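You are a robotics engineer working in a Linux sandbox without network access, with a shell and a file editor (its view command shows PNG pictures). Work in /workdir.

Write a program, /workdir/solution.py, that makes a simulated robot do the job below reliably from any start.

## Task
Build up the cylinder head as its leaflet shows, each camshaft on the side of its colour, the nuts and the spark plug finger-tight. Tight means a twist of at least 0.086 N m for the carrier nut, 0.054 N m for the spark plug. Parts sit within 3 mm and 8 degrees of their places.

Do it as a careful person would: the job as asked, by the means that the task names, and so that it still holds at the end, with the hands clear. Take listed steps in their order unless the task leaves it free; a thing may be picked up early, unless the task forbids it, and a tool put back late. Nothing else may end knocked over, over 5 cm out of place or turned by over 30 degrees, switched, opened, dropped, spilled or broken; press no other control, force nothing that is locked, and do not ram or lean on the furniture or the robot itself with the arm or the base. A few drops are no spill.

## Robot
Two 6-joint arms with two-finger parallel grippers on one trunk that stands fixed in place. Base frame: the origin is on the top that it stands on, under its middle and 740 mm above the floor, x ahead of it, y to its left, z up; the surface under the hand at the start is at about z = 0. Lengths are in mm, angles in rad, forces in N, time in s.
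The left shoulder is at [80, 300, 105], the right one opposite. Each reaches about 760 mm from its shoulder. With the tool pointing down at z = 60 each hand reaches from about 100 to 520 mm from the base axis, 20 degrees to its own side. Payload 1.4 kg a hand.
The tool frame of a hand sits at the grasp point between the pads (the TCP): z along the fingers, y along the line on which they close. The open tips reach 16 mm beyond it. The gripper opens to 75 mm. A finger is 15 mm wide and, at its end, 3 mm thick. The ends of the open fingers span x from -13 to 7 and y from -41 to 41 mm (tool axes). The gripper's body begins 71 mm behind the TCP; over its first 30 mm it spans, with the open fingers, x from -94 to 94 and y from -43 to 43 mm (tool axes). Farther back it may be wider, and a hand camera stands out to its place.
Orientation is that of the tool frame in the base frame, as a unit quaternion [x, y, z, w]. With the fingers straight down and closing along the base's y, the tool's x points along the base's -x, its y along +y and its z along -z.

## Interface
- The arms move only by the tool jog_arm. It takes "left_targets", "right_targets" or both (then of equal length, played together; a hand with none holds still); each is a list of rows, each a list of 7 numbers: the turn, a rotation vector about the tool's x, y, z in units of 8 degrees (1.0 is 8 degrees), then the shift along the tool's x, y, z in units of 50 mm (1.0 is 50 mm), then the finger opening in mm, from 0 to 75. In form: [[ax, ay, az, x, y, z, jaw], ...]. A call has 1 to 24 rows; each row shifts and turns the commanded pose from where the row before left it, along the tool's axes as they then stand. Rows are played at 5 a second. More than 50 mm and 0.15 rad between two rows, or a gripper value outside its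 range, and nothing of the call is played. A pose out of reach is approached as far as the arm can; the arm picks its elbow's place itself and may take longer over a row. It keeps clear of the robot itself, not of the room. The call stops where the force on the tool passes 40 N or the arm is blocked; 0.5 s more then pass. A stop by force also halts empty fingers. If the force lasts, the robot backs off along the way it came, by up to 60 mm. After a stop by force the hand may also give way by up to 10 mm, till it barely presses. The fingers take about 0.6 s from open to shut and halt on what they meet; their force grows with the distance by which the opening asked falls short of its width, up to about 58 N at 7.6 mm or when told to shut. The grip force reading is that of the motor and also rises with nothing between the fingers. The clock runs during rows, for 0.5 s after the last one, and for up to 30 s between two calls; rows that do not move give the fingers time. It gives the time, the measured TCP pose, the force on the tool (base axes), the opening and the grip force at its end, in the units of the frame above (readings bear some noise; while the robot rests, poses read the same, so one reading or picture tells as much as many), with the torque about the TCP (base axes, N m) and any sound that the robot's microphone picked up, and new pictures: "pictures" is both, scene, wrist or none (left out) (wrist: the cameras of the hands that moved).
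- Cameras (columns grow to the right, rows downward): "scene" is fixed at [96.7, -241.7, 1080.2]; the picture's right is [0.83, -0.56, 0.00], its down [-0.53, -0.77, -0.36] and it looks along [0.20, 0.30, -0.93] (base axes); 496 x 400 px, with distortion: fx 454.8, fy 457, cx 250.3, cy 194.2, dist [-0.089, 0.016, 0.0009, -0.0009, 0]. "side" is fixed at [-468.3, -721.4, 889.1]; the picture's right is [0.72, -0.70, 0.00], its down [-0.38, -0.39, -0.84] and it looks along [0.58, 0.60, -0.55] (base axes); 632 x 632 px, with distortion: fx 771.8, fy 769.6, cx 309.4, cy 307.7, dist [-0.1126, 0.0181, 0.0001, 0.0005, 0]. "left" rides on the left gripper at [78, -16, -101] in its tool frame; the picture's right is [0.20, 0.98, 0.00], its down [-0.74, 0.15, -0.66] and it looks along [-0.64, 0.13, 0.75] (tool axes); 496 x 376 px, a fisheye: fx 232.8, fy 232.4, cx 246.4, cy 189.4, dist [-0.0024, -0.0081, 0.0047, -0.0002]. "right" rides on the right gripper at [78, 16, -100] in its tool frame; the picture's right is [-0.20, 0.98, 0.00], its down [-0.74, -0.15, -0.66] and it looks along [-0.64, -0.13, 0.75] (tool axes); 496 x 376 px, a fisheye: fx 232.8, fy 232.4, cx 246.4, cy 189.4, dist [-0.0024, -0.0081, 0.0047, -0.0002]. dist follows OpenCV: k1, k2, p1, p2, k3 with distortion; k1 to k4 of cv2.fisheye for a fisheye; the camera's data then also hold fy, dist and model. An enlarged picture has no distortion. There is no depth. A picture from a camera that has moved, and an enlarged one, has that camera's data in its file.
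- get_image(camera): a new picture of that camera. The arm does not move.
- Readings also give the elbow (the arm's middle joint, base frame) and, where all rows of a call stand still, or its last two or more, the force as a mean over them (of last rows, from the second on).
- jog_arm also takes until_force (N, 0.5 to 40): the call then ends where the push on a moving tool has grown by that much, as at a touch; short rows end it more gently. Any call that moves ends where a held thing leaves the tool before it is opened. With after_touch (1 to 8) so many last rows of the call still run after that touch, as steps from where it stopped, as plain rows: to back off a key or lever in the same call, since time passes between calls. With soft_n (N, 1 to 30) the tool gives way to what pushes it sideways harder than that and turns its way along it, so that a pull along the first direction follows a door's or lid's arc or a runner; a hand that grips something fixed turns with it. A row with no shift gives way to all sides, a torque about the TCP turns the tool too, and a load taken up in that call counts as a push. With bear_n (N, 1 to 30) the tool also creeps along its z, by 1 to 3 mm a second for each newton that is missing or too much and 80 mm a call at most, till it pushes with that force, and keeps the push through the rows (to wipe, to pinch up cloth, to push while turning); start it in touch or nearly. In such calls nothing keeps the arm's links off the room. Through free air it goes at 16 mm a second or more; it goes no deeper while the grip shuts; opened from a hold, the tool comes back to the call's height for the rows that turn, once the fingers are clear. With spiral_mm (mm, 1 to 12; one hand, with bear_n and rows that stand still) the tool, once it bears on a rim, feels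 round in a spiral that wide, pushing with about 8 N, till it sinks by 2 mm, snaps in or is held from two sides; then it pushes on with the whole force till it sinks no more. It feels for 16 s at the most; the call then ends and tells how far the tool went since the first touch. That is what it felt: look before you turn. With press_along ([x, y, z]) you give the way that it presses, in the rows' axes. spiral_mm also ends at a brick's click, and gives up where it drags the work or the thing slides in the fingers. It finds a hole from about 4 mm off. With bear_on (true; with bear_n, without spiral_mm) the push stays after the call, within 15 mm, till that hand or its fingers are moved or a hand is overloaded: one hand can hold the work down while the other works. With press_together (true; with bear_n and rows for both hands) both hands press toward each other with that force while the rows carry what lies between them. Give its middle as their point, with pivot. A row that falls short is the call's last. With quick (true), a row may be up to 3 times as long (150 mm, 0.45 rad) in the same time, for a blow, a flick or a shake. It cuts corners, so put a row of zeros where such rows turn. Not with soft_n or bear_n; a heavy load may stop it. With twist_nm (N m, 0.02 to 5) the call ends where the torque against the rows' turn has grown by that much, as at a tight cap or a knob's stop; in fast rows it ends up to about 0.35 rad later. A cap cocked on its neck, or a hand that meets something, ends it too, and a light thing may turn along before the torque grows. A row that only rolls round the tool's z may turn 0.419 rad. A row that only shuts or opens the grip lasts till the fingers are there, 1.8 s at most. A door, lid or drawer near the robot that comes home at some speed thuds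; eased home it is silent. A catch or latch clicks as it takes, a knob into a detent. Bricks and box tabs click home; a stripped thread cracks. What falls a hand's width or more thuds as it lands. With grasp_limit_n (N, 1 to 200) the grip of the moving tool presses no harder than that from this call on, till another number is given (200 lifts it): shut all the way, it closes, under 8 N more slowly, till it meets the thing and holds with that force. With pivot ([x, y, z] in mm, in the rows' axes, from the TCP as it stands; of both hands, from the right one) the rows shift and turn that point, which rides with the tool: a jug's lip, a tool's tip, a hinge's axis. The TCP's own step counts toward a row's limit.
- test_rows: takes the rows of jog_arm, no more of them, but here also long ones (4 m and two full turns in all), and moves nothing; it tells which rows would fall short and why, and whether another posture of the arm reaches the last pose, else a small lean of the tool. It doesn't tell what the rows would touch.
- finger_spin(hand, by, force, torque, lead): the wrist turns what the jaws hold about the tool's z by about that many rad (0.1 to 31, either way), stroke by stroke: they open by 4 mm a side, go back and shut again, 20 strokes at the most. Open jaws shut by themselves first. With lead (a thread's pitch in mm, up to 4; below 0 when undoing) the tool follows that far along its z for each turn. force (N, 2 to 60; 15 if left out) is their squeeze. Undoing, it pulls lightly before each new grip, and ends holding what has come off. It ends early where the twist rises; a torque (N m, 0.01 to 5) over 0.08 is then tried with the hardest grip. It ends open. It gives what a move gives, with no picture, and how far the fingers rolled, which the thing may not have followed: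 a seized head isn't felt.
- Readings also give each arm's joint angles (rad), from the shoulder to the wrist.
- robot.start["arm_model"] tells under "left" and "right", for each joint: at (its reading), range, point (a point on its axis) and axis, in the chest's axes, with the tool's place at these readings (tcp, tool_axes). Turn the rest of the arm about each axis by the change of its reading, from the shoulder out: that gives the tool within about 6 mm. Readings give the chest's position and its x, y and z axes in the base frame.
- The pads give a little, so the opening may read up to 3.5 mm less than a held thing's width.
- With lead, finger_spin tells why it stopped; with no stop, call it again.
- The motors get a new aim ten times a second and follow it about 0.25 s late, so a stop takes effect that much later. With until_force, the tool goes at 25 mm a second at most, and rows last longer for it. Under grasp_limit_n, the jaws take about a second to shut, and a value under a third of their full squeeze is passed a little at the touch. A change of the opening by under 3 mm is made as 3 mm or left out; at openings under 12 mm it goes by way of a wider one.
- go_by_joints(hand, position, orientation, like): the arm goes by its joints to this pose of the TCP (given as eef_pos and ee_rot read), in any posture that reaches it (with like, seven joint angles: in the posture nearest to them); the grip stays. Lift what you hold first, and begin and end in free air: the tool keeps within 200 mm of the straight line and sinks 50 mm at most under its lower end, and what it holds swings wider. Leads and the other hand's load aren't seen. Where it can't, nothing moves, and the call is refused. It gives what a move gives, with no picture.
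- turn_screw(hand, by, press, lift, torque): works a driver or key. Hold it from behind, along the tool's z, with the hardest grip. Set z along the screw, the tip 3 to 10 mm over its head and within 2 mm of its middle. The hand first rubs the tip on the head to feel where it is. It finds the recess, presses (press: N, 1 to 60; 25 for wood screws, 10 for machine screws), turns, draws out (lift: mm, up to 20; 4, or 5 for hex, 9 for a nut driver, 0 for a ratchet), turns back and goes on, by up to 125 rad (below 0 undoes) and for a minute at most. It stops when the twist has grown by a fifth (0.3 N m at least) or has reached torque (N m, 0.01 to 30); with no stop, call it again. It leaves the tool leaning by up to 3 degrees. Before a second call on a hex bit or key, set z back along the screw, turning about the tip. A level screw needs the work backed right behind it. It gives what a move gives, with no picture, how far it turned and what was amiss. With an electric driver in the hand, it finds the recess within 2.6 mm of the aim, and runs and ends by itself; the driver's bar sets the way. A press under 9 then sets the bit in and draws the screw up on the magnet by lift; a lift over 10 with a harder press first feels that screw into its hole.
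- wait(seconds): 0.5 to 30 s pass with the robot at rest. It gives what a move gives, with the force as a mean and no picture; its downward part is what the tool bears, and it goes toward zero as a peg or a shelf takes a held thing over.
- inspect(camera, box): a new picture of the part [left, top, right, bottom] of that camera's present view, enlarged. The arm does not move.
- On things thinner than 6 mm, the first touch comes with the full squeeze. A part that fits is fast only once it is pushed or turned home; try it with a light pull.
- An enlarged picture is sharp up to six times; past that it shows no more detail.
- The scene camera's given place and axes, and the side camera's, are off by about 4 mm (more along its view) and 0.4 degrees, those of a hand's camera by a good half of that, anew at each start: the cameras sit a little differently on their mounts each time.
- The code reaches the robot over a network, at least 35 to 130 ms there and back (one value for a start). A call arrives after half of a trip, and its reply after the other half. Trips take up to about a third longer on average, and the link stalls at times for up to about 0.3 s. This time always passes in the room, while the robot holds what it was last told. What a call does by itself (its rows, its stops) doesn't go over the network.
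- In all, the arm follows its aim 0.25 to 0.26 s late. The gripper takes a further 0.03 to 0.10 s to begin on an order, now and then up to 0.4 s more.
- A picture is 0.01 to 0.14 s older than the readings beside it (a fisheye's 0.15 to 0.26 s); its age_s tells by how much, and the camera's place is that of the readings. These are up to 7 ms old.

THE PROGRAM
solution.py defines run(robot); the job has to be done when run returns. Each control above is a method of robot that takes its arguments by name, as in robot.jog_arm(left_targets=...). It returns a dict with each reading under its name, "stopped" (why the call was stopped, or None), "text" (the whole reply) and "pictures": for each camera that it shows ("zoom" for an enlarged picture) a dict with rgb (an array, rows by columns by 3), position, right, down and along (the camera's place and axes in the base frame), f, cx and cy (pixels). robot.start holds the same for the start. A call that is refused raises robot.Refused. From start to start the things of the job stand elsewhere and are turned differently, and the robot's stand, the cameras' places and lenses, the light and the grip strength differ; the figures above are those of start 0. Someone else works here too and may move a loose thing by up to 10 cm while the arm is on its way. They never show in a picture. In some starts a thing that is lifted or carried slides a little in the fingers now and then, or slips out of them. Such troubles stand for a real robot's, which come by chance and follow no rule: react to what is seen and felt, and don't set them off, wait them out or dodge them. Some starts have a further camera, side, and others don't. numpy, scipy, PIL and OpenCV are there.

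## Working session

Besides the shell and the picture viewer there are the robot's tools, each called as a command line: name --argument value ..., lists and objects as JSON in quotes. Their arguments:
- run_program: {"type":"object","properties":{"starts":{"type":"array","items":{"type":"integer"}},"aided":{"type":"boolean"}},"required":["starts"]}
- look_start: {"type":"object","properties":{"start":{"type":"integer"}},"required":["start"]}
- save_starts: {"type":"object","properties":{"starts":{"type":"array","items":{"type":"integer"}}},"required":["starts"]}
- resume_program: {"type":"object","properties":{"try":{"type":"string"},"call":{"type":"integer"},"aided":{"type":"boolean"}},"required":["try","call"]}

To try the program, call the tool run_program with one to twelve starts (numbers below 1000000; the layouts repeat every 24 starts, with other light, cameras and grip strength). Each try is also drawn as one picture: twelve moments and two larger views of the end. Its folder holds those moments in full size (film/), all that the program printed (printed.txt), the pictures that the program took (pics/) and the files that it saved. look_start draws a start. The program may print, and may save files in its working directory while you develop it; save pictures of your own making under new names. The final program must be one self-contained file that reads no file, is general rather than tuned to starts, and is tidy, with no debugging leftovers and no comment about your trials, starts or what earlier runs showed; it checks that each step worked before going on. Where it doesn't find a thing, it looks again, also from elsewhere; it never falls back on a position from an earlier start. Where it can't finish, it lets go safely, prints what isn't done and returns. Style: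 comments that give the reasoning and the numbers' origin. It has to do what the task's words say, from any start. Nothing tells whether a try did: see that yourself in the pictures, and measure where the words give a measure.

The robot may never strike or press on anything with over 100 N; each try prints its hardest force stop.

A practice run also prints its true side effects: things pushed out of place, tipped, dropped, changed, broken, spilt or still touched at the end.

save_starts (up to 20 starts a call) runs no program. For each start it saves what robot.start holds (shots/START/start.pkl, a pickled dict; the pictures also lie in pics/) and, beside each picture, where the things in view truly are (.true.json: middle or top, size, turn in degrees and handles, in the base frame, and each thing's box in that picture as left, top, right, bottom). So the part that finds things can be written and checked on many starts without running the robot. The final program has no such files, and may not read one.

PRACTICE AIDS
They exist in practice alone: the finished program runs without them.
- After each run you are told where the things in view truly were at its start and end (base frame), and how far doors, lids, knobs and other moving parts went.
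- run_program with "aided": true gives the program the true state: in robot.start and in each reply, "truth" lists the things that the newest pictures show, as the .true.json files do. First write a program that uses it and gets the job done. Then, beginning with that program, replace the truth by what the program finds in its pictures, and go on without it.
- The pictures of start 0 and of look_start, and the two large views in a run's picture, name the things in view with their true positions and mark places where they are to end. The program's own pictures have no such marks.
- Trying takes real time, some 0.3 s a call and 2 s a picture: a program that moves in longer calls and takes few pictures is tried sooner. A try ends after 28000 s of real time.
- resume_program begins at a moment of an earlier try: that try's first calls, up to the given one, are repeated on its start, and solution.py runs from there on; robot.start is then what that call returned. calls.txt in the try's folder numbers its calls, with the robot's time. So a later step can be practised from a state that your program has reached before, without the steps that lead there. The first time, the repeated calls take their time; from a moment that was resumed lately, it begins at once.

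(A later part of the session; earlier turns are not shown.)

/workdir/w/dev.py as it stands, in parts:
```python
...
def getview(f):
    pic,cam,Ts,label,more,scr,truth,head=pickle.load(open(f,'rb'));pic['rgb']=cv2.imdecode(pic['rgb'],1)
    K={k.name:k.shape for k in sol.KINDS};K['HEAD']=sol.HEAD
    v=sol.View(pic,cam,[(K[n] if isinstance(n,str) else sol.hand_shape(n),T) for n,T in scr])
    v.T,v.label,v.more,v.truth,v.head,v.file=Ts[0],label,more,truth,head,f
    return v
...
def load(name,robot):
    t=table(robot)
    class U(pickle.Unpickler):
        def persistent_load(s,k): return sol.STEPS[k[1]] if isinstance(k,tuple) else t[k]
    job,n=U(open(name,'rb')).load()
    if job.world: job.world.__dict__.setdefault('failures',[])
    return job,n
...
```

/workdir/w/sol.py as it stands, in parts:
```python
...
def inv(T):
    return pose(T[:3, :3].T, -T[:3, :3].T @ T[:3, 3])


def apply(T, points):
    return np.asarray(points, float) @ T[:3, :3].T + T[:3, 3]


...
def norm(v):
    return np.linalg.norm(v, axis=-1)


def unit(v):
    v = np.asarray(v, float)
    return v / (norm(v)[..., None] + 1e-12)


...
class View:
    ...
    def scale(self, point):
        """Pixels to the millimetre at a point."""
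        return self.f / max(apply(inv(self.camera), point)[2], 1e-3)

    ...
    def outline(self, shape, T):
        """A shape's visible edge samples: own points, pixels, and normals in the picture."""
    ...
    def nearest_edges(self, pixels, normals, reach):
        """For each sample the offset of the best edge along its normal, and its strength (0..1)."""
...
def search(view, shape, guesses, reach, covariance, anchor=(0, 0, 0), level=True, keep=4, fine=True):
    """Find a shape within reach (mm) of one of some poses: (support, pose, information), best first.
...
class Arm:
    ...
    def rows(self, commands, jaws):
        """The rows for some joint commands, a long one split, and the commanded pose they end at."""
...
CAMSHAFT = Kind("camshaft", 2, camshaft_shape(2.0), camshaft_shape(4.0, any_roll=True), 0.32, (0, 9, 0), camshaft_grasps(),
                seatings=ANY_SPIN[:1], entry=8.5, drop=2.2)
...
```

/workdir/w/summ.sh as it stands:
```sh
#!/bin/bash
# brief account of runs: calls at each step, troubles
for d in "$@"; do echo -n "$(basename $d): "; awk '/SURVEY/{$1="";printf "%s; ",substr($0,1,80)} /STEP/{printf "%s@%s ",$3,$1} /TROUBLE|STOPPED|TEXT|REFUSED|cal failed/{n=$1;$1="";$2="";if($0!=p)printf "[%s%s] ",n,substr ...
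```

run_program --starts '[0,2,3,4,6,8,12,13,18,19,22,23]' --aided true

```text
start 0: the program ran to its end; ended at 410 s after 229 calls; force stops 0; side effects: none; picture: runs/035_start0/film.png
truly, at the start (base frame, mm): blue inlet camshaft middle [490.0, 107.0, 18.0], turned -109.0 degrees; red exhaust camshaft middle [371.0, 313.0, 34.0], turned -95.0 degrees; bucket tappet middle [577.0, 384.0, 11.0], turned 123.0 degrees; bucket tappet middle [173.0, 110.0, 11.0], turned 6.0 degrees; bucket tappet middle [214.0, 401.0, 11.0], turned 178.0 degrees; bucket tappet middle [278.0, 384.0, 11.0], turned -106.0 degrees; dowel pin middle [321.0, -3.0, 12.0], turned -107.0 degrees; cam carrier middle [637.0, -156.0, 9.0], turned -88.0 degrees; dowel pin middle [255.0, -98.0, 12.0], turned -17.0 degrees; cam carrier middle [162.0, -38.0, 9.0], turned -27.0 degrees; carrier nut middle [162.0, -196.0, 6.0], turned -83.0 degrees; carrier nut middle [248.0, 128.0, 6.0], turned -142.0 degrees; carrier nut middle [407.0, -32.0, 6.0], turned -116.0 degrees; carrier nut middle [202.0, 233.0, 6.0], turned 136.0 degrees; spark plug middle [498.0, -82.0, 48.0], turned -101.0 degrees; double sliding gear middle [370.0, -330.0, 29.0], turned -90.0 degrees
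truly, at the end (base frame, mm): blue inlet camshaft middle [403.0, 139.0, 98.0], turned -90.0 degrees; red exhaust camshaft middle [327.0, 139.0, 98.0], turned -90.0 degrees; bucket tappet middle [577.0, 384.0, 11.0], turned 123.0 degrees; bucket tappet middle [173.0, 110.0, 11.0], turned 6.0 degrees; bucket tappet middle [214.0, 401.0, 11.0], turned 178.0 degrees; bucket tappet middle [278.0, 384.0, 11.0], turned -106.0 degrees; dowel pin middle [321.0, -3.0, 12.0], turned -107.0 degrees; cam carrier middle [637.0, -156.0, 9.0], turned -88.0 degrees; dowel pin middle [255.0, -98.0, 12.0], turned -17.0 degrees; cam carrier middle [162.0, -38.0, 9.0], turned -27.0 degrees; carrier nut middle [162.0, -196.0, 6.0], turned -83.0 degrees; carrier nut middle [248.0, 128.0, 6.0], turned -142.0 degrees; carrier nut middle [407.0, -32.0, 6.0], turned -116.0 degrees; carrier nut middle [202.0, 233.0, 6.0], turned 136.0 degrees; spark plug middle [498.0, -82.0, 48.0], turned -101.0 degrees
END ok 2 calls 229 real 661 cpu 108

start 2: the program ran to its end; ended at 311 s after 162 calls; force stops 0; side effects: none; picture: runs/035_start2/film.png
truly, at the start (base frame, mm): blue inlet camshaft middle [353.0, 529.0, 34.0], turned -92.0 degrees; red exhaust camshaft middle [269.0, 532.0, 34.0], turned -92.0 degrees; bucket tappet middle [446.0, 319.0, 11.0], turned 4.0 degrees; bucket tappet middle [199.0, 478.0, 11.0], turned -165.0 degrees; bucket tappet middle [158.0, 535.0, 11.0], turned -59.0 degrees; bucket tappet middle [435.0, 543.0, 11.0], turned -24.0 degrees; dowel pin middle [333.0, 407.0, 22.0], turned -141.0 degrees; cam carrier middle [161.0, 372.0, 9.0], turned 173.0 degrees; dowel pin middle [442.0, 205.0, 12.0], turned -92.0 degrees; cam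 carrier middle [328.0, 233.0, 9.0], turned -90.0 degrees; carrier nut middle [189.0, 236.0, 6.0], turned -136.0 degrees; carrier nut middle [311.0, 95.0, 6.0], turned 51.0 degrees; carrier nut middle [269.0, 156.0, 6.0], turned -64.0 degrees; carrier nut middle [184.0, 95.0, 6.0], turned -34.0 degrees; spark plug middle [402.0, 88.0, 48.0], turned -111.0 degrees; gearbox mainshaft middle [315.0, -250.0, 104.0], turned -90.0 degrees
truly, at the end (base frame, mm): blue inlet camshaft middle [353.0, 339.0, 98.0], turned -90.0 degrees; red exhaust camshaft middle [276.0, 337.0, 98.0], turned -90.0 degrees; bucket tappet middle [446.0, 319.0, 11.0], turned 4.0 degrees; bucket tappet middle [199.0, 478.0, 11.0], turned -165.0 degrees; bucket tappet middle [158.0, 535.0, 11.0], turned -59.0 degrees; bucket tappet middle [435.0, 543.0, 11.0], turned -24.0 degrees; dowel pin middle [333.0, 407.0, 22.0], turned -141.0 degrees; cam carrier middle [161.0, 372.0, 9.0], turned 173.0 degrees; dowel pin middle [442.0, 205.0, 12.0], turned -92.0 degrees; cam carrier middle [328.0, 233.0, 9.0], turned -90.0 degrees; carrier nut middle [189.0, 236.0, 6.0], turned -136.0 degrees; carrier nut middle [311.0, 95.0, 6.0], turned 51.0 degrees; carrier nut middle [269.0, 156.0, 6.0], turned -64.0 degrees; carrier nut middle [184.0, 95.0, 6.0], turned -34.0 degrees; spark plug middle [402.0, 88.0, 48.0], turned -111.0 degrees; end cover middle [245.0, -610.0, 14.0], turned -90.0 degrees
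END ok 2 calls 162 real 495 cpu 78

start 3: the program ran to its end; ended at 577 s after 378 calls; force stops 0; side effects: none; picture: runs/035_start3/film.png
truly, at the start (base frame, mm): blue inlet camshaft middle [503.0, 256.0, 34.0], turned -93.0 degrees; red exhaust camshaft middle [420.0, 260.0, 34.0], turned -93.0 degrees; bucket tappet middle [203.0, 308.0, 11.0], turned -31.0 degrees; bucket tappet middle [163.0, 31.0, 11.0], turned -132.0 degrees; bucket tappet middle [124.0, 155.0, 11.0], turned 88.0 degrees; bucket tappet middle [245.0, 180.0, 11.0], turned 91.0 degrees; dowel pin middle [354.0, -58.0, 12.0], turned -30.0 degrees; cam carrier middle [241.0, 29.0, 9.0], turned 25.0 degrees; dowel pin middle [379.0, -183.0, 12.0], turned 134.0 degrees; cam carrier middle [352.0, -124.0, 9.0], turned 72.0 degrees; carrier nut middle [218.0, -120.0, 6.0], turned 82.0 degrees; carrier nut middle [409.0, -41.0, 6.0], turned 83.0 degrees; carrier nut middle [117.0, -109.0, 6.0], turned 81.0 degrees; carrier nut middle [248.0, -170.0, 6.0], turned 20.0 degrees; spark plug middle [477.0, -133.0, 48.0], turned -110.0 degrees; large golden gear middle [377.0, -285.0, 19.0], turned -90.0 degrees
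truly, at the end (base frame, mm): blue inlet camshaft middle [404.0, 87.0, 98.0], turned -90.0 degrees; red exhaust camshaft middle [419.0, 260.0, 34.0], turned -93.0 degrees; bucket tappet middle [203.0, 308.0, 11.0], turned -31.0 degrees; bucket tappet middle [163.0, 31.0, 11.0], turned -132.0 degrees; bucket tappet middle [124.0, 155.0, 11.0], turned 88.0 degrees; bucket tappet middle [245.0, 180.0, 11.0], turned 91.0 degrees; dowel pin middle [354.0, -58.0, 12.0], turned -30.0 degrees; cam carrier middle [241.0, 29.0, 9.0], turned 25.0 degrees; dowel pin middle [379.0, -183.0, 12.0], turned 134.0 degrees; cam carrier middle [352.0, -124.0, 9.0], turned 72.0 degrees; carrier nut middle [218.0, -120.0, 6.0], turned 82.0 degrees; carrier nut middle [409.0, -41.0, 6.0], turned 83.0 degrees; carrier nut middle [117.0, -109.0, 6.0], turned 81.0 degrees; carrier nut middle [248.0, -170.0, 6.0], turned 20.0 degrees; spark plug middle [477.0, -133.0, 48.0], turned -110.0 degrees; camshaft rest middle [461.0, 250.0, 16.0], turned -93.0 degrees
END FAIL the camshaft could not be fitted 0 calls 378 real 795 cpu 130

start 4: the program ran to its end; ended at 425 s after 205 calls; force stops 0; side effects: ch exhaust is still touched; picture: runs/035_start4/film.png
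truly, at the start (base frame, mm): blue inlet camshaft middle [510.0, 280.0, 34.0], turned -90.0 degrees; red exhaust camshaft middle [189.0, 2.0, 18.0], turned -176.0 degrees; bucket tappet middle [239.0, 286.0, 11.0], turned -106.0 degrees; bucket tappet middle [122.0, 140.0, 11.0], turned -95.0 degrees; bucket tappet middle [241.0, 195.0, 11.0], turned 108.0 degrees; bucket tappet middle [162.0, 277.0, 11.0], turned -129.0 degrees; dowel pin middle [372.0, -184.0, 12.0], turned 7.0 degrees; cam carrier middle [291.0, -101.0, 9.0], turned -125.0 degrees; dowel pin middle [520.0, 157.0, 12.0], turned -54.0 degrees; cam carrier middle [500.0, 18.0, 9.0], turned -18.0 degrees; carrier nut middle [537.0, -213.0, 6.0], turned 51.0 degrees; carrier nut middle [532.0, -126.0, 6.0], turned 19.0 degrees; carrier nut middle [345.0, 194.0, 6.0], turned -3.0 degrees; carrier nut middle [188.0, -115.0, 6.0], turned 138.0 degrees; spark plug middle [459.0, -168.0, 48.0], turned -94.0 degrees; large golden gear middle [377.0, -285.0, 19.0], turned -90.0 degrees
truly, at the end (base frame, mm): blue inlet camshaft middle [403.0, 91.0, 102.0], turned -90.0 degrees; red exhaust camshaft middle [410.0, 280.0, 52.0], turned -92.0 degrees; bucket tappet middle [239.0, 286.0, 11.0], turned -106.0 degrees; bucket tappet middle [122.0, 140.0, 11.0], turned -95.0 degrees; bucket tappet middle [241.0, 195.0, 11.0], turned 108.0 degrees; bucket tappet middle [162.0, 277.0, 11.0], turned -129.0 degrees; cam carrier middle [291.0, -101.0, 9.0], turned -125.0 degrees; dowel pin middle [520.0, 157.0, 12.0], turned -54.0 degrees; cam carrier middle [500.0, 18.0, 9.0], turned -18.0 degrees; carrier nut middle [537.0, -213.0, 6.0], turned 51.0 degrees; carrier nut middle [532.0, -126.0, 6.0], turned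 19.0 degrees; carrier nut middle [345.0, 194.0, 6.0], turned -3.0 degrees; carrier nut middle [188.0, -115.0, 6.0], turned 138.0 degrees; spark plug middle [459.0, -168.0, 48.0], turned -94.0 degrees; camshaft rest middle [475.0, 270.0, 16.0], turned -88.0 degrees; cylinder head leaflet middle [666.0, 83.0, 133.0], turned -90.0 degrees
END FAIL the camshaft could not be fitted 1 calls 205 real 744 cpu 148

start 6: the program ran to its end; ended at 648 s after 388 calls; force stops 0; side effects: none; picture: runs/035_start6/film.png
truly, at the start (base frame, mm): blue inlet camshaft middle [433.0, 279.0, 34.0], turned -91.0 degrees; red exhaust camshaft middle [235.0, 288.0, 18.0], turned 104.0 degrees; bucket tappet middle [502.0, 213.0, 11.0], turned 17.0 degrees; bucket tappet middle [499.0, 155.0, 11.0], turned 86.0 degrees; bucket tappet middle [289.0, 336.0, 11.0], turned -21.0 degrees; bucket tappet middle [287.0, 237.0, 11.0], turned 110.0 degrees; dowel pin middle [252.0, -210.0, 12.0], turned 133.0 degrees; cam carrier middle [192.0, 114.0, 9.0], turned -121.0 degrees; dowel pin middle [342.0, -134.0, 12.0], turned -127.0 degrees; cam carrier middle [279.0, -94.0, 9.0], turned 11.0 degrees; carrier nut middle [347.0, -41.0, 6.0], turned 18.0 degrees; carrier nut middle [136.0, -95.0, 6.0], turned 103.0 degrees; carrier nut middle [495.0, 45.0, 6.0], turned 97.0 degrees; carrier nut middle [453.0, -64.0, 6.0], turned -127.0 degrees; spark plug middle [513.0, -126.0, 48.0], turned -87.0 degrees; large golden gear middle [377.0, -285.0, 19.0], turned -90.0 degrees
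truly, at the end (base frame, mm): blue inlet camshaft middle [402.0, 88.0, 98.0], turned -90.0 degrees; red exhaust camshaft middle [235.0, 288.0, 18.0], turned 104.0 degrees; bucket tappet middle [502.0, 213.0, 11.0], turned 17.0 degrees; bucket tappet middle [499.0, 155.0, 11.0], turned 86.0 degrees; bucket tappet middle [289.0, 336.0, 11.0], turned -21.0 degrees; bucket tappet middle [287.0, 237.0, 11.0], turned 110.0 degrees; dowel pin middle [252.0, -210.0, 12.0], turned 133.0 degrees; cam carrier middle [192.0, 114.0, 9.0], turned -121.0 degrees; dowel pin middle [342.0, -134.0, 12.0], turned -127.0 degrees; cam carrier middle [279.0, -94.0, 9.0], turned 11.0 degrees; carrier nut middle [347.0, -41.0, 6.0], turned 18.0 degrees; carrier nut middle [136.0, -95.0, 6.0], turned 103.0 degrees; carrier nut middle [495.0, 45.0, 6.0], turned 97.0 degrees; carrier nut middle [453.0, -64.0, 6.0], turned -127.0 degrees; spark plug middle [513.0, -126.0, 48.0], turned -87.0 degrees; camshaft rest middle [391.0, 272.0, 16.0], turned -91.0 degrees
END FAIL the camshaft could not be fitted 0 calls 388 real 845 cpu 145

start 8: the program ran to its end; ended at 372 s after 217 calls; force stops 0; side effects: none; picture: runs/035_start8/film.png
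truly, at the start (base frame, mm): blue inlet camshaft middle [408.0, 583.0, 34.0], turned -91.0 degrees; red exhaust camshaft middle [142.0, 580.0, 18.0], turned -123.0 degrees; bucket tappet middle [129.0, 415.0, 11.0], turned -154.0 degrees; bucket tappet middle [532.0, 572.0, 11.0], turned 158.0 degrees; bucket tappet middle [486.0, 642.0, 11.0], turned 162.0 degrees; bucket tappet middle [248.0, 385.0, 11.0], turned 170.0 degrees; dowel pin middle [267.0, 134.0, 12.0], turned 27.0 degrees; cam carrier middle [384.0, 229.0, 9.0], turned 112.0 degrees; dowel pin middle [414.0, 477.0, 12.0], turned 97.0 degrees; cam carrier middle [161.0, 182.0, 9.0], turned 156.0 degrees; carrier nut middle [568.0, 97.0, 6.0], turned 92.0 degrees; carrier nut middle [536.0, 148.0, 6.0], turned -67.0 degrees; carrier nut middle [423.0, 139.0, 6.0], turned 51.0 degrees; carrier nut middle [243.0, 283.0, 6.0], turned -54.0 degrees; spark plug middle [487.0, 142.0, 48.0], turned -90.0 degrees; gearbox mainshaft middle [365.0, -200.0, 104.0], turned -90.0 degrees
truly, at the end (base frame, mm): blue inlet camshaft middle [403.0, 389.0, 98.0], turned -89.0 degrees; red exhaust camshaft middle [327.0, 388.0, 98.0], turned -90.0 degrees; bucket tappet middle [129.0, 415.0, 11.0], turned -154.0 degrees; bucket tappet middle [532.0, 572.0, 11.0], turned 158.0 degrees; bucket tappet middle [486.0, 642.0, 11.0], turned 162.0 degrees; bucket tappet middle [248.0, 385.0, 11.0], turned 170.0 degrees; dowel pin middle [267.0, 134.0, 12.0], turned 27.0 degrees; cam carrier middle [384.0, 229.0, 9.0], turned 112.0 degrees; dowel pin middle [414.0, 477.0, 12.0], turned 97.0 degrees; cam carrier middle [161.0, 182.0, 9.0], turned 156.0 degrees; carrier nut middle [568.0, 97.0, 6.0], turned 92.0 degrees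; carrier nut middle [536.0, 148.0, 6.0], turned -67.0 degrees; carrier nut middle [423.0, 139.0, 6.0], turned 51.0 degrees; carrier nut middle [243.0, 283.0, 6.0], turned -54.0 degrees; spark plug middle [487.0, 142.0, 48.0], turned -90.0 degrees
END ok 2 calls 217 real 636 cpu 102

start 12: the program ran to its end; ended at 558 s after 346 calls; force stops 0; side effects: none; picture: runs/035_start12/film.png
truly, at the start (base frame, mm): blue inlet camshaft middle [483.0, 610.0, 34.0], turned -91.0 degrees; red exhaust camshaft middle [399.0, 611.0, 34.0], turned -91.0 degrees; bucket tappet middle [125.0, 532.0, 11.0], turned 146.0 degrees; bucket tappet middle [502.0, 411.0, 11.0], turned 85.0 degrees; bucket tappet middle [83.0, 592.0, 11.0], turned -175.0 degrees; bucket tappet middle [132.0, 329.0, 11.0], turned -2.0 degrees; dowel pin middle [270.0, 177.0, 12.0], turned 102.0 degrees; cam carrier middle [345.0, 244.0, 9.0], turned -80.0 degrees; dowel pin middle [486.0, 308.0, 12.0], turned -15.0 degrees; cam carrier middle [211.0, 435.0, 9.0], turned -178.0 degrees; carrier nut middle [230.0, 295.0, 6.0], turned 154.0 degrees; carrier nut middle [453.0, 229.0, 6.0], turned 103.0 degrees; carrier nut middle [206.0, 245.0, 6.0], turned 41.0 degrees; carrier nut middle [521.0, 306.0, 6.0], turned -176.0 degrees; spark plug middle [429.0, 108.0, 48.0], turned -95.0 degrees; gearbox mainshaft middle [365.0, -200.0, 104.0], turned -90.0 degrees
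truly, at the end (base frame, mm): blue inlet camshaft middle [403.0, 389.0, 98.0], turned -90.0 degrees; red exhaust camshaft middle [399.0, 611.0, 34.0], turned -91.0 degrees; bucket tappet middle [125.0, 532.0, 11.0], turned 146.0 degrees; bucket tappet middle [502.0, 411.0, 11.0], turned 85.0 degrees; bucket tappet middle [83.0, 592.0, 11.0], turned -175.0 degrees; bucket tappet middle [132.0, 329.0, 11.0], turned -2.0 degrees; dowel pin middle [270.0, 177.0, 12.0], turned 102.0 degrees; cam carrier middle [345.0, 244.0, 9.0], turned -80.0 degrees; dowel pin middle [486.0, 308.0, 12.0], turned -15.0 degrees; cam carrier middle [211.0, 435.0, 9.0], turned -178.0 degrees; carrier nut middle [230.0, 295.0, 6.0], turned 154.0 degrees; carrier nut middle [453.0, 229.0, 6.0], turned 103.0 degrees; carrier nut middle [206.0, 245.0, 6.0], turned 41.0 degrees; carrier nut middle [521.0, 306.0, 6.0], turned -176.0 degrees; spark plug middle [429.0, 108.0, 48.0], turned -95.0 degrees; camshaft rest middle [440.0, 602.0, 16.0], turned -91.0 degrees
END FAIL the camshaft could not be fitted 0 calls 346 real 752 cpu 122

start 13: the program ran to its end; ended at 681 s after 371 calls; force stops 0; side effects: none; picture: runs/035_start13/film.png
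truly, at the start (base frame, mm): blue inlet camshaft middle [464.0, 295.0, 34.0], turned -101.0 degrees; red exhaust camshaft middle [223.0, 330.0, 18.0], turned 102.0 degrees; bucket tappet middle [528.0, 168.0, 11.0], turned -43.0 degrees; bucket tappet middle [254.0, 253.0, 11.0], turned 73.0 degrees; bucket tappet middle [240.0, 157.0, 11.0], turned 52.0 degrees; bucket tappet middle [258.0, 38.0, 11.0], turned 101.0 degrees; dowel pin middle [478.0, 193.0, 12.0], turned 120.0 degrees; cam carrier middle [215.0, 17.0, 9.0], turned 2.0 degrees; dowel pin middle [377.0, 185.0, 12.0], turned 150.0 degrees; cam carrier middle [267.0, -124.0, 9.0], turned 118.0 degrees; carrier nut middle [520.0, 1.0, 6.0], turned 147.0 degrees; carrier nut middle [297.0, 215.0, 6.0], turned -35.0 degrees; carrier nut middle [510.0, 73.0, 6.0], turned -112.0 degrees; carrier nut middle [192.0, 219.0, 6.0], turned -53.0 degrees; spark plug middle [391.0, -181.0, 48.0], turned -97.0 degrees; large golden gear middle [377.0, -285.0, 19.0], turned -90.0 degrees
truly, at the end (base frame, mm): blue inlet camshaft middle [404.0, 89.0, 98.0], turned -90.0 degrees; red exhaust camshaft middle [430.0, 289.0, 22.0], turned 83.0 degrees; bucket tappet middle [528.0, 168.0, 11.0], turned -43.0 degrees; bucket tappet middle [254.0, 253.0, 11.0], turned 73.0 degrees; bucket tappet middle [240.0, 157.0, 11.0], turned 52.0 degrees; bucket tappet middle [258.0, 38.0, 11.0], turned 101.0 degrees; dowel pin middle [478.0, 193.0, 12.0], turned 120.0 degrees; cam carrier middle [215.0, 17.0, 9.0], turned 2.0 degrees; dowel pin middle [377.0, 185.0, 12.0], turned 150.0 degrees; cam carrier middle [267.0, -124.0, 9.0], turned 118.0 degrees; carrier nut middle [520.0, 1.0, 6.0], turned 147.0 degrees; carrier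 nut middle [297.0, 215.0, 6.0], turned -35.0 degrees; carrier nut middle [510.0, 73.0, 6.0], turned -112.0 degrees; carrier nut middle [192.0, 219.0, 6.0], turned -53.0 degrees; spark plug middle [391.0, -181.0, 48.0], turned -97.0 degrees; camshaft rest middle [426.0, 294.0, 16.0], turned -100.0 degrees
END FAIL the camshaft could not be fitted 1 calls 371 real 879 cpu 191

start 18: the program ran to its end; ended at 494 s after 280 calls; force stops 0; side effects: none; picture: runs/035_start18/film.png
truly, at the start (base frame, mm): blue inlet camshaft middle [482.0, 602.0, 34.0], turned -102.0 degrees; red exhaust camshaft middle [163.0, 531.0, 18.0], turned 144.0 degrees; bucket tappet middle [502.0, 453.0, 11.0], turned -160.0 degrees; bucket tappet middle [228.0, 287.0, 11.0], turned 170.0 degrees; bucket tappet middle [95.0, 626.0, 11.0], turned 138.0 degrees; bucket tappet middle [261.0, 576.0, 11.0], turned 112.0 degrees; dowel pin middle [476.0, 335.0, 12.0], turned 96.0 degrees; cam carrier middle [150.0, 291.0, 9.0], turned -169.0 degrees; dowel pin middle [235.0, 358.0, 12.0], turned -42.0 degrees; cam carrier middle [361.0, 169.0, 9.0], turned 75.0 degrees; carrier nut middle [339.0, 225.0, 6.0], turned -27.0 degrees; carrier nut middle [543.0, 86.0, 6.0], turned 119.0 degrees; carrier nut middle [275.0, 238.0, 6.0], turned -129.0 degrees; carrier nut middle [196.0, 130.0, 6.0], turned -102.0 degrees; spark plug middle [487.0, 206.0, 48.0], turned -103.0 degrees; pin stand middle [496.0, 243.0, 12.0], turned -103.0 degrees
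truly, at the end (base frame, mm): blue inlet camshaft middle [402.0, 388.0, 98.0], turned -90.0 degrees; red exhaust camshaft middle [163.0, 531.0, 18.0], turned 144.0 degrees; bucket tappet middle [502.0, 453.0, 11.0], turned -160.0 degrees; bucket tappet middle [228.0, 287.0, 11.0], turned 170.0 degrees; bucket tappet middle [95.0, 626.0, 11.0], turned 138.0 degrees; bucket tappet middle [261.0, 576.0, 11.0], turned 112.0 degrees; dowel pin middle [476.0, 335.0, 12.0], turned 96.0 degrees; cam carrier middle [150.0, 291.0, 9.0], turned -169.0 degrees; dowel pin middle [235.0, 358.0, 12.0], turned -42.0 degrees; cam carrier middle [361.0, 169.0, 9.0], turned 75.0 degrees; carrier nut middle [339.0, 225.0, 6.0], turned -27.0 degrees; carrier nut middle [543.0, 86.0, 6.0], turned 119.0 degrees; carrier nut middle [275.0, 238.0, 6.0], turned -129.0 degrees; carrier nut middle [196.0, 130.0, 6.0], turned -102.0 degrees; spark plug middle [487.0, 206.0, 48.0], turned -103.0 degrees; pin stand middle [496.0, 243.0, 12.0], turned -103.0 degrees
END FAIL the camshaft could not be fitted 0 calls 280 real 798 cpu 158

start 19: the program ran to its end; ended at 586 s after 373 calls; force stops 0; side effects: none; picture: runs/035_start19/film.png
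truly, at the start (base frame, mm): blue inlet camshaft middle [501.0, 315.0, 34.0], turned -100.0 degrees; red exhaust camshaft middle [418.0, 329.0, 34.0], turned -100.0 degrees; bucket tappet middle [296.0, 349.0, 11.0], turned 22.0 degrees; bucket tappet middle [297.0, 277.0, 11.0], turned -111.0 degrees; bucket tappet middle [143.0, 234.0, 11.0], turned 122.0 degrees; bucket tappet middle [514.0, 155.0, 11.0], turned 176.0 degrees; dowel pin middle [226.0, 218.0, 12.0], turned 6.0 degrees; cam carrier middle [241.0, 23.0, 9.0], turned 61.0 degrees; dowel pin middle [596.0, -104.0, 12.0], turned -17.0 degrees; cam carrier middle [316.0, -72.0, 9.0], turned -115.0 degrees; carrier nut middle [410.0, -26.0, 6.0], turned 134.0 degrees; carrier nut middle [202.0, 182.0, 6.0], turned 24.0 degrees; carrier nut middle [438.0, -122.0, 6.0], turned -73.0 degrees; carrier nut middle [485.0, 80.0, 6.0], turned 117.0 degrees; spark plug middle [511.0, -59.0, 48.0], turned -90.0 degrees; double sliding gear middle [370.0, -330.0, 29.0], turned -90.0 degrees
truly, at the end (base frame, mm): blue inlet camshaft middle [402.0, 137.0, 98.0], turned -90.0 degrees; red exhaust camshaft middle [418.0, 329.0, 34.0], turned -100.0 degrees; bucket tappet middle [296.0, 349.0, 11.0], turned 22.0 degrees; bucket tappet middle [297.0, 277.0, 11.0], turned -111.0 degrees; bucket tappet middle [143.0, 234.0, 11.0], turned 122.0 degrees; bucket tappet middle [514.0, 155.0, 11.0], turned 176.0 degrees; dowel pin middle [226.0, 218.0, 12.0], turned 6.0 degrees; cam carrier middle [241.0, 23.0, 9.0], turned 61.0 degrees; dowel pin middle [596.0, -104.0, 12.0], turned -17.0 degrees; cam carrier middle [316.0, -72.0, 9.0], turned -115.0 degrees; carrier nut middle [410.0, -26.0, 6.0], turned 134.0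 degrees; carrier nut middle [202.0, 182.0, 6.0], turned 24.0 degrees; carrier nut middle [438.0, -122.0, 6.0], turned -73.0 degrees; carrier nut middle [485.0, 80.0, 6.0], turned 117.0 degrees; spark plug middle [511.0, -59.0, 48.0], turned -90.0 degrees; camshaft rest middle [458.0, 314.0, 16.0], turned -100.0 degrees
END FAIL the camshaft could not be fitted 0 calls 373 real 797 cpu 140

start 22: the program ran to its end; ended at 363 s after 207 calls; force stops 0; side effects: none; picture: runs/035_start22/film.png
truly, at the start (base frame, mm): blue inlet camshaft middle [222.0, 107.0, 23.0], turned 2.0 degrees; red exhaust camshaft middle [428.0, 309.0, 34.0], turned -86.0 degrees; bucket tappet middle [503.0, 94.0, 11.0], turned 148.0 degrees; bucket tappet middle [246.0, 201.0, 11.0], turned 28.0 degrees; bucket tappet middle [197.0, 317.0, 11.0], turned -35.0 degrees; bucket tappet middle [139.0, 7.0, 11.0], turned 49.0 degrees; dowel pin middle [417.0, -140.0, 12.0], turned -156.0 degrees; cam carrier middle [354.0, -56.0, 9.0], turned -99.0 degrees; dowel pin middle [515.0, 15.0, 12.0], turned -34.0 degrees; cam carrier middle [279.0, -129.0, 9.0], turned 75.0 degrees; carrier nut middle [243.0, -25.0, 6.0], turned -154.0 degrees; carrier nut middle [168.0, -99.0, 6.0], turned 97.0 degrees; carrier nut middle [256.0, -187.0, 6.0], turned -99.0 degrees; carrier nut middle [130.0, 194.0, 6.0], turned 24.0 degrees; spark plug middle [483.0, -118.0, 48.0], turned -107.0 degrees; large golden gear middle [377.0, -285.0, 19.0], turned -90.0 degrees
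truly, at the end (base frame, mm): blue inlet camshaft middle [403.0, 89.0, 98.0], turned -90.0 degrees; red exhaust camshaft middle [327.0, 88.0, 98.0], turned -90.0 degrees; bucket tappet middle [503.0, 94.0, 11.0], turned 148.0 degrees; bucket tappet middle [246.0, 201.0, 11.0], turned 28.0 degrees; bucket tappet middle [197.0, 317.0, 11.0], turned -35.0 degrees; bucket tappet middle [139.0, 7.0, 11.0], turned 49.0 degrees; dowel pin middle [417.0, -140.0, 12.0], turned -156.0 degrees; cam carrier middle [354.0, -56.0, 9.0], turned -99.0 degrees; dowel pin middle [515.0, 15.0, 12.0], turned -34.0 degrees; cam carrier middle [279.0, -129.0, 9.0], turned 75.0 degrees; carrier nut middle [243.0, -25.0, 6.0], turned -154.0 degrees; carrier nut middle [168.0, -99.0, 6.0], turned 97.0 degrees; carrier nut middle [256.0, -187.0, 6.0], turned -99.0 degrees; carrier nut middle [130.0, 194.0, 6.0], turned 24.0 degrees; spark plug middle [483.0, -118.0, 48.0], turned -107.0 degrees
END ok 2 calls 207 real 623 cpu 100

start 23: the program ran to its end; ended at 479 s after 255 calls; force stops 0; side effects: none; picture: runs/035_start23/film.png
truly, at the start (base frame, mm): blue inlet camshaft middle [462.0, 292.0, 34.0], turned -92.0 degrees; red exhaust camshaft middle [221.0, 126.0, 23.0], turned 10.0 degrees; bucket tappet middle [178.0, 46.0, 11.0], turned 0.0 degrees; bucket tappet middle [394.0, -32.0, 11.0], turned 103.0 degrees; bucket tappet middle [289.0, 192.0, 11.0], turned 3.0 degrees; bucket tappet middle [201.0, 237.0, 11.0], turned -75.0 degrees; dowel pin middle [402.0, -189.0, 12.0], turned 160.0 degrees; cam carrier middle [140.0, -29.0, 9.0], turned 112.0 degrees; dowel pin middle [210.0, -133.0, 12.0], turned -146.0 degrees; cam carrier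 middle [381.0, -103.0, 9.0], turned 63.0 degrees; carrier nut middle [219.0, 34.0, 6.0], turned 45.0 degrees; carrier nut middle [274.0, -136.0, 6.0], turned 2.0 degrees; carrier nut middle [102.0, -105.0, 6.0], turned -45.0 degrees; carrier nut middle [203.0, 191.0, 6.0], turned 85.0 degrees; spark plug middle [490.0, -161.0, 48.0], turned -94.0 degrees; large golden gear middle [377.0, -285.0, 19.0], turned -90.0 degrees
truly, at the end (base frame, mm): blue inlet camshaft middle [402.0, 89.0, 98.0], turned -90.0 degrees; red exhaust camshaft middle [326.0, 89.0, 98.0], turned -90.0 degrees; bucket tappet middle [178.0, 46.0, 11.0], turned 0.0 degrees; bucket tappet middle [394.0, -32.0, 11.0], turned 103.0 degrees; bucket tappet middle [289.0, 192.0, 11.0], turned 3.0 degrees; bucket tappet middle [201.0, 237.0, 11.0], turned -75.0 degrees; dowel pin middle [402.0, -189.0, 12.0], turned 160.0 degrees; cam carrier middle [140.0, -29.0, 9.0], turned 112.0 degrees; dowel pin middle [210.0, -133.0, 12.0], turned -146.0 degrees; cam carrier middle [381.0, -103.0, 9.0], turned 63.0 degrees; carrier nut middle [219.0, 34.0, 6.0], turned 45.0 degrees; carrier nut middle [274.0, -136.0, 6.0], turned 2.0 degrees; carrier nut middle [102.0, -105.0, 6.0], turned -45.0 degrees; carrier nut middle [203.0, 191.0, 6.0], turned 85.0 degrees; spark plug middle [490.0, -161.0, 48.0], turned -94.0 degrees
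END ok 2 calls 255 real 666 cpu 113
```

```bash
cd /workdir/w; ./summ.sh ../runs/035_* | cut -c1-520
```

```text
035_start0:  SURVEY 0 err [-1. 5.] max 3 [' rest 0.74', 'stand 0.66'] missed []; 0@60 1@133  FINAL {'blue inlet camshaft': (1,), 'red exhaust camshaft': (2,)} END ok
035_start12:  SURVEY 12 err [-3. -3.] max 2 [' rest 0.74', 'stand 0.72'] missed []; 0@36  FINAL {'blue inlet camshaft': (6,)} END FAIL the camshaft could not be fitted
035_start13:  SURVEY 13 err [-3. 3.] max 2 [' rest 0.72', 'stand 0.74'] missed []; 0@58 1@270 (relay) (relay) [348  the left arm has no clear way] (relay) [367  stopped in row 17 (left hand): the held th] [367  the left arm was stopped: stopped in row 1]  FINAL {'blue inlet camshaft': (6,)} END FAIL the camshaft could not be fitted
035_start18:  SURVEY 18 err [ 12. -10.] max 18 [' rest 0.77', 'stand 0.63'] missed []; 0@57 [80  the fingers landed on something by the cam] [84  the camshaft is not where it was]  FINAL {'blue inlet camshaft': (1,)} END FAIL the camshaft could not be fitted
035_start19:  SURVEY 19 err [-1. 8.] max 2 [' rest 0.77', 'stand 0.72'] missed []; 0@61  FINAL {'blue inlet camshaft': (12,)} END FAIL the camshaft could not be fitted
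035_start2:  SURVEY 2 err [ 5. -12.] max 5 [' rest 0.73', 'stand 0.71'] missed [('el pin', 3; 0@75 1@124  FINAL {'blue inlet camshaft': (5,), 'red exhaust camshaft': (1,)} END ok
035_start22:  SURVEY 22 err [-7. -1.] max 2 [' rest 0.78', 'stand 0.93'] missed []; 0@61 1@109  FINAL {'blue inlet camshaft': (4,), 'red exhaust camshaft': (1,)} END ok
035_start23:  SURVEY 23 err [ 1. -1.] max 3 [' rest 0.73', 'stand 0.71'] missed []; 0@110 1@163 [171  the camshaft is just out of reach]  FINAL {'blue inlet camshaft': (4,), 'red exhaust camshaft': (2,)} END ok
035_start3:  SURVEY 3 err [4. 2.] max 2 [' rest 0.75', 'stand 0.71'] missed []; 0@61  FINAL {'blue inlet camshaft': (7,)} END FAIL the camshaft could not be fitted
035_start4:  SURVEY 4 err [-5. 4.] max 1 [' rest 0.79', 'stand 0.70'] missed []; 0@64 1@132 (relay) [178  the camshaft is just out of reach] (relay) [205  the camshaft rest is not where it was] [205  there is nowhere to put the camshaft as it] ++ FINAL {'blue inlet camshaft': (6,)} END FAIL the camshaft could not be fitted
035_start6:  SURVEY 6 err [ 4. -1.] max 8 [' rest 0.73', 'stand 0.66'] missed []; 0@86  FINAL {'blue inlet camshaft': (1,)} END FAIL the camshaft could not be fitted
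035_start8:  SURVEY 8 err [-2. -1.] max 3 [' rest 0.77', 'stand 0.71'] missed []; 0@48 1@81  FINAL {'blue inlet camshaft': (2,), 'red exhaust camshaft': (0,)} END ok
```

```bash
cd /workdir/w; cat > cs.sh <<'EOF'
#!/bin/bash
# cam account of a run
grep -E "${2:-fetch|grasp|held|deliver|dip|TRUE|confirm|TROUB|  z }" ../runs/$1/log.txt | sed -E 's/ +/ /g' | awk '{if($2=="z"){last=$0}else{if(last)print last;last="";print}}' | cut -c1-${W:-135}
EOF
chmod +x cs.sh; ./cs.sh 035_start3 | head -36
```

```text
61 fetch camshaft [507. 260. 34.] left grasp 168 1.83 3.48
70 grasp [-0.16 0.07 -0.56] gap 27.70 59.30
72 held 0.44 0.33 27.70 [-0.33 0.13 -0.95 -1.31 0. -0.62] | T [130. 176. 49.] off [1. 2.3 2.1] tilt 3/2
72 deliver seat 1.67 0.00 -0.04
76 held 0.45 0.44 27.70 [-0.01 -0.1 -0.07 -0.64 0.14 -0.09] | T [36. 5. 121.] off [-0.5 0.4 1.6] tilt 2/1
89 dip 4.00 [0.28 -0.35 6.42] | T [38. 9. 107.] off [-0.3 0.6 2.5] tilt 1/1
92 z -6.50 [0.07 -0.72 -1.56] [1.5, -1.7, 0.6] | T [37. 9. 98.] off [-1.1 1. 1.6] tilt 0/0
93 TRUE blue [404.0, 89.0, 98.0] 7
96 confirm camshaft [1. -0.43 -2.08] 7.52
96 fetch camshaft [408. 91. 96.] left grasp 169 1.80 3.59
108 grasp [0.52 0.26 -0.23] gap 27.30 59.10
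110 held 0.57 0.28 27.30 [-0.62 -0.17 -1.39 0.47 0.74 0.01] | T [36. 10. 108.] off [0.6 1.2 0.5] tilt 6/6
110 deliver seat 1.65 0.00 -0.04
112 held 0.57 0.56 27.30 [-0.04 -0.01 0.12 0.13 0. 0.02] | T [36. 10. 108.] off [0.3 0.4 0.7] tilt 6/6
153 dip 4.00 [-0.58 -0.43 0.47] | T [37. 8. 100.] off [-0.4 -0.3 1.3] tilt 1/1
155 z -3.00 [-0.86 -0.55 0.3 ] [4.1, -4.1, 1.7] | T [37. 9. 99.] off [-0.2 0.8 0.7] tilt 1/1
156 TRUE blue [404.0, 89.0, 98.0] 6
159 confirm camshaft [1.03 -0.82 -1.51] 5.61
159 fetch camshaft [408. 91. 96.] left grasp 169 1.75 3.54
174 grasp [0.23 -0.32 0.82] gap 27.30 59.40
176 held 0.55 0.18 27.70 [-0.65 -0.1 -2.18 -0.18 0.99 0.41] | T [36. 10. 110.] off [-0.5 -0. 0.9] tilt 5/5
176 deliver seat 1.76 0.00 -0.04
178 held 0.51 0.53 27.70 [0.01 -0.03 -0.04 0.12 0.04 0.01] | T [36. 10. 110.] off [-0.1 0.1 1. ] tilt 5/5
212 dip 4.00 [-1.13 -1.44 -0.76] | T [38. 9. 99.] off [1.1 1.7 1.6] tilt 1/2
215 z -6.50 [-0.89 -1.3 -1.06] [-0.1, -0.8, 4.1] | T [38. 8. 98.] off [0.9 0.6 1. ] tilt 1/0
216 TRUE blue [402.0, 88.0, 98.0] 1
219 confirm camshaft [-0.02 -1.17 -1.7 ] 1.60
219 fetch camshaft [407. 90. 96.] left grasp 168 1.87 3.53
227 grasp [-0.13 -0.58 0.1 ] gap 27.30 58.70
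229 held 0.43 0.28 27.30 [-0.45 -0.01 -0.81 -0.45 0. 0.18] | T [36. 9. 109.] off [-0.7 0.8 1.7] tilt 3/3
229 deliver seat 1.71 0.00 -0.04
231 held 0.43 0.43 27.30 [0.02 0.03 0.03 -0.09 0.11 0.12] | T [36. 9. 109.] off [-0.7 0.1 2. ] tilt 3/3
248 dip 4.00 [-0.23 -1.06 1.27] | T [38. 9. 101.] off [0.2 1.4 1.6] tilt 3/2
251 z -6.50 [0.2 -1.31 -1.03] [0.1, -1.4, 3.5] | T [38. 9. 98.] off [-0.2 1.6 1. ] tilt 0/0
252 TRUE blue [404.0, 89.0, 98.0] 2
255 confirm camshaft [1.13 -0.36 -1.96] 2.22
```

```bash
cd /workdir/w; cat > /tmp/a.py <<'EOF'
import re,glob
for f in sorted(glob.glob('/workdir/runs/03[45]_*/log.txt')):
    last=None;out=[];cam=False
    for l in open(f):
        if 'STEP' in l: cam='camshaft' in l
        if not cam: continue
        m=re.search(r'T \[(\S+) (\S+) (\S+?)\s*\].*tilt (\d+)/(\d+)',l)
        if '  z ' in l and m: last=m
        if 'best' in l: b=max(eval(l[l.index('['):]),key=lambda x:x[1])
        if ' part ' in l and m: now=m
        if 'confirm' in l and last: out.append(f"{last[1][:-1]},{last[3][:-1]}/{last[4]}>{now[1][:-1]}/{now[4]}({b[0]})")
    if out: print(f[14:25],' '.join(out))
EOF
python /tmp/a.py
```

```text
034_start1/ 38,98/0>37/6(-5) -38,99/3>-38/3(-4)
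034_start10 38,98/0>38/4(-4)
034_start12 38,99/6>37/8(-8) 38,98/4>38/6(6)
035_start0/ 37,98/0>39/7(7) 38,98/0>38/1(0) -38,98/0>-38/6(-7) -38,98/2>-38/2(-4)
035_start12 39,98/1>37/11(12) 38,98/1>38/1(-2) 38,98/1>37/2(-2) 37,98/1>39/8(7) 37,98/0>39/8(6) 38,98/1>38/6(5)
035_start13 38,98/0>39/5(4) 37,99/1>39/8(7) 38,102/3>38/3(-2) 38,98/1>39/7(6) 38,98/1>39/6(5)
035_start18 39,99/1>37/9(-10) 37,98/1>37/1(2) 37,98/1>37/1(0) 37,98/1>37/1(1)
035_start19 38,98/1>37/3(-4) 38,98/1>39/7(6) 37,98/0>39/7(5) 37,99/2>39/5(5) 37,99/1>39/7(7) 38,98/1>37/12(11)
035_start2/ 33.,98/1>33./5(5) -42.,98/0>-43./1(-1)
035_start22 38,98/0>38/4(-4) -37,98/1>-39/9(-9) -38,98/0>-38/1(3)
035_start23 38,98/1>37/4(-4) -38,98/0>-38/5(6) -38,98/1>-39/2(-1)
035_start3/ 37,98/0>39/7(7) 37,99/1>39/6(6) 38,98/1>37/1(-2) 38,98/0>39/2(2) 38,99/2>37/5(-6) 38,98/3>39/7(6)
035_start4/ 38,99/1>38/6(-6) 38,103/2>38/3(-1)
035_start6/ 37,98/0>37/1(-1) 38,98/1>38/1(-1) 37,98/0>37/1(0) 37,98/1>37/2(-2) 37,98/1>37/1(-1) 37,98/1>37/1(-1)
035_start8/ 38,98/2>38/2(1) -38,98/0>-38/2(-2) -38,98/0>-37/6(8) -38,98/0>-38/0(1)
```

```bash
cd /workdir/w; cat > camba.py <<'EOF'
import dev,glob,pickle,sys
from sol import *
np.set_printoptions(precision=2)
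def group(p):
    r=np.hypot(p[:,0],p[:,2]);y=p[:,1];out=[]
    for ri,yi,pi in zip(r,y,p):
        if yi>80: g='bolt'
        elif yi>70 and ri>20: g='teeth%d'%(yi>73)+('t' if ri>24 else 'r')
        elif yi>70 and ri>9: g='hole%d'%(yi>73)
        elif 12.9<abs(yi)<25.1 and ri>12: g='lobe%+d'%(round(yi) if abs(abs(yi)-19)>5.9 else np.sign(yi))+('n' if ri>14 else 'b')
        elif ri>12: g='col%.0f'%yi
        elif ri>9: g='jour%+.0f'%(yi if min(abs(abs(yi)-43.4),abs(abs(yi)-61))<.05 else np.sign(yi))
        elif ri>8.1: g='band%+.0f'%(yi if abs(yi)>5.55 else 0)
        else: g='shaft%+.0f'%(yi if yi<-62.9 else 0)
        out.append(g)
    return out
V=[]
for f in sorted(glob.glob('/workdir/runs/035_*/dbg/*.pkl')):
    d=pickle.load(open(f,'rb'))
    if d[4][0]!='camshaft' or float(d[3].split()[1])<0.42: continue
    T=d[2][0];on=d[3].startswith('part') and abs(T[2,3]-98)<4
    V.append((f,on))
print(len(V),sum(o for _,o in V))
V=[v for v in V if v[1]][::3]+[v for v in V if not v[1]][::5]
S=CAMSHAFT.shape;rows=[];names={}
for i,(f,on) in enumerate(V):
    v=dev.getview(f);T=v.T
    pts,px,nn=v.outline(S,T);miss,st=v.nearest_edges(px,nn,max(1.5,round(1.4*v.scale(T[:3,3]))/2))
    tc=inv(v.camera)@T;loc=apply(tc,pts)
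    pull=np.c_[nn,-(nn*loc[:,:2]).sum(1)/loc[:,2]];pull=(pull*v.f/loc[:,2:])@tc[:3,:3]
    g=group(pts);rad=unit(pts*(1,0,1));sc=norm(pull)
    hole=np.array([x.startswith('hole') for x in g]);hc=np.sign(pts*(1,0,1))*14.85/2**.5;hr=unit((pts-hc)*(1,0,1));rad[hole]=unit(hc[hole])
    rows.append((i,on,T,np.c_[pull,np.cross(pts,pull)]/sc[:,None],pull[:,1]/sc,(pull*rad).sum(1)/sc,(pull*hr).sum(1)/sc*hole,miss/sc,st,g))
    for x in g: names.setdefault(x,len(names))
n=len(names);N=6*len(V)+2*n+1
x=np.zeros(N)
for wd in (.5,.3,.2,.15,.15):
    H=np.zeros((N,N));b=np.zeros(N);cnt=np.zeros(n);tot=np.zeros(n)
    for i,on,T,J,jy,jr,jh,m,st,g in rows:
        gi=np.array([names[k] for k in g]);A=np.zeros((len(m),N));A[:,6*i:6*i+6]=J
        A[np.arange(len(m)),6*len(V)+2*gi]=jy;A[np.arange(len(m)),6*len(V)+2*gi+1]=jr;A[:,-1]=jh
        r=m-A@x;w=st/(1+(r/wd)**2)**2/.3**2
        H+=A.T@(A*w[:,None]);b+=A.T@(w*m);np.add.at(cnt,gi,w*.09);np.add.at(tot,gi,1)
        if on:
            a=np.zeros(N);a[6*i:6*i+3]=T[2,:3];H+=np.outer(a,a)/.3**2;b+=a*(98-T[2,3])/.3**2
    H+=np.diag(np.r_[np.tile([.01]*3+[10]*3,len(V)),np.ones(2*n+1)*4])
    x=np.linalg.solve(H,b)
for k,i in sorted(names.items()):
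    if tot[i]>150: print(f"{k}: {tot[i]:.0f} {cnt[i]/tot[i]:.2f} dy {x[6*len(V)+2*i]:+.2f} dr {x[6*len(V)+2*i+1]:+.2f}",end=' | ')
print('hole r',x[-1])
print('z before',np.array([r[2][2,3]-98 for r in rows if r[1]]).round(1));print('after',np.array([r[2][2,3]-98+r[2][2,:3]@x[6*r[0]:6*r[0]+3] for r in rows if r[1]]).round(1))
EOF
time python camba.py
```

```text
281 115
band+0: 567 0.19 dy +0.00 dr +0.09 | band+6: 560 0.14 dy +0.49 dr +0.01 | band-6: 943 0.20 dy +0.10 dr +0.08 | bolt: 1512 0.34 dy -0.50 dr -0.09 | col41: 1552 0.16 dy +0.03 dr -0.10 | col42: 1769 0.16 dy +0.03 dr -0.21 | col62: 1226 0.20 dy +0.11 dr -0.01 | col64: 1416 0.21 dy -0.01 dr -0.28 | hole0: 277 0.20 dy +0.00 dr -0.01 | hole1: 2800 0.16 dy -0.75 dr -0.20 | jour+1: 601 0.21 dy +0.00 dr -0.12 | jour+43: 1001 0.17 dy +0.05 dr -0.25 | jour+61: 687 0.14 dy -0.27 dr -0.16 | jour-1: 708 0.21 dy +0.00 dr -0.16 | jour-43: 1099 0.25 dy +0.80 dr -0.32 | jour-61: 1136 0.26 dy +0.27 dr -0.27 | lobe+13b: 677 0.12 dy +0.10 dr -0.12 | lobe+13n: 1106 0.18 dy +0.07 dr -0.16 | lobe+1b: 611 0.08 dy -0.00 dr -0.18 | lobe+25b: 1159 0.27 dy +0.33 dr -0.19 | lobe+25n: 1127 0.31 dy +0.33 dr -0.26 | lobe-13b: 965 0.31 dy +0.43 dr -0.25 | lobe-13n: 1117 0.29 dy +0.30 dr -0.37 | lobe-1b: 601 0.12 dy -0.00 dr -0.34 | lobe-25b: 617 0.17 dy +0.11 dr -0.16 | lobe-25n: 1097 0.23 dy +0.04 dr -0.14 | shaft+0: 2104 0.13 dy -0.31 dr +0.09 | shaft-63: 432 0.26 dy -0.12 dr -0.09 | teeth0r: 271 0.15 dy -0.08 dr +0.13 | teeth0t: 1177 0.15 dy -0.09 dr +0.24 | teeth1r: 2994 0.08 dy -0.62 dr -0.30 | teeth1t: 3031 0.13 dy -0.64 dr -0.06 | hole r -0.06771188707056758
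z before [-0.7 -1.5 -1.4 -1.8 -1.6 -1.5 -2.4 -1.7 -1.8 -2.9  0.7 -2.8 -0.1 -1.5 -1.7 -1.4 -1.3 -1.2 -1.9 -1.7 -1.5  0.4 -1.8 -1.5 -1.  -3.3 -2.6 -1.3 -1.6 -1.3 -1.9 -1.4 -1.3 -1.5 -1.4 -1.4  0.9 -1.  -1.2]
after [ 0.1 -0.1 -0.  -0.2 -0.   0.1 -0.5 -0.1 -0.1 -0.2  0.3 -0.2  0.1 -0.  -0.2 -0.1  0.1  0.2 -0.1 -0.1 -0.1  0.2  0.  -0.1  0.2 -0.4 -0.2  0.1 -0.   0.1 -0.1  0.1  0.   0.   0.   0.   0.1  0.2  0.1]
real	0m5.738s
user	0m4.718s
sys	0m0.391s
```

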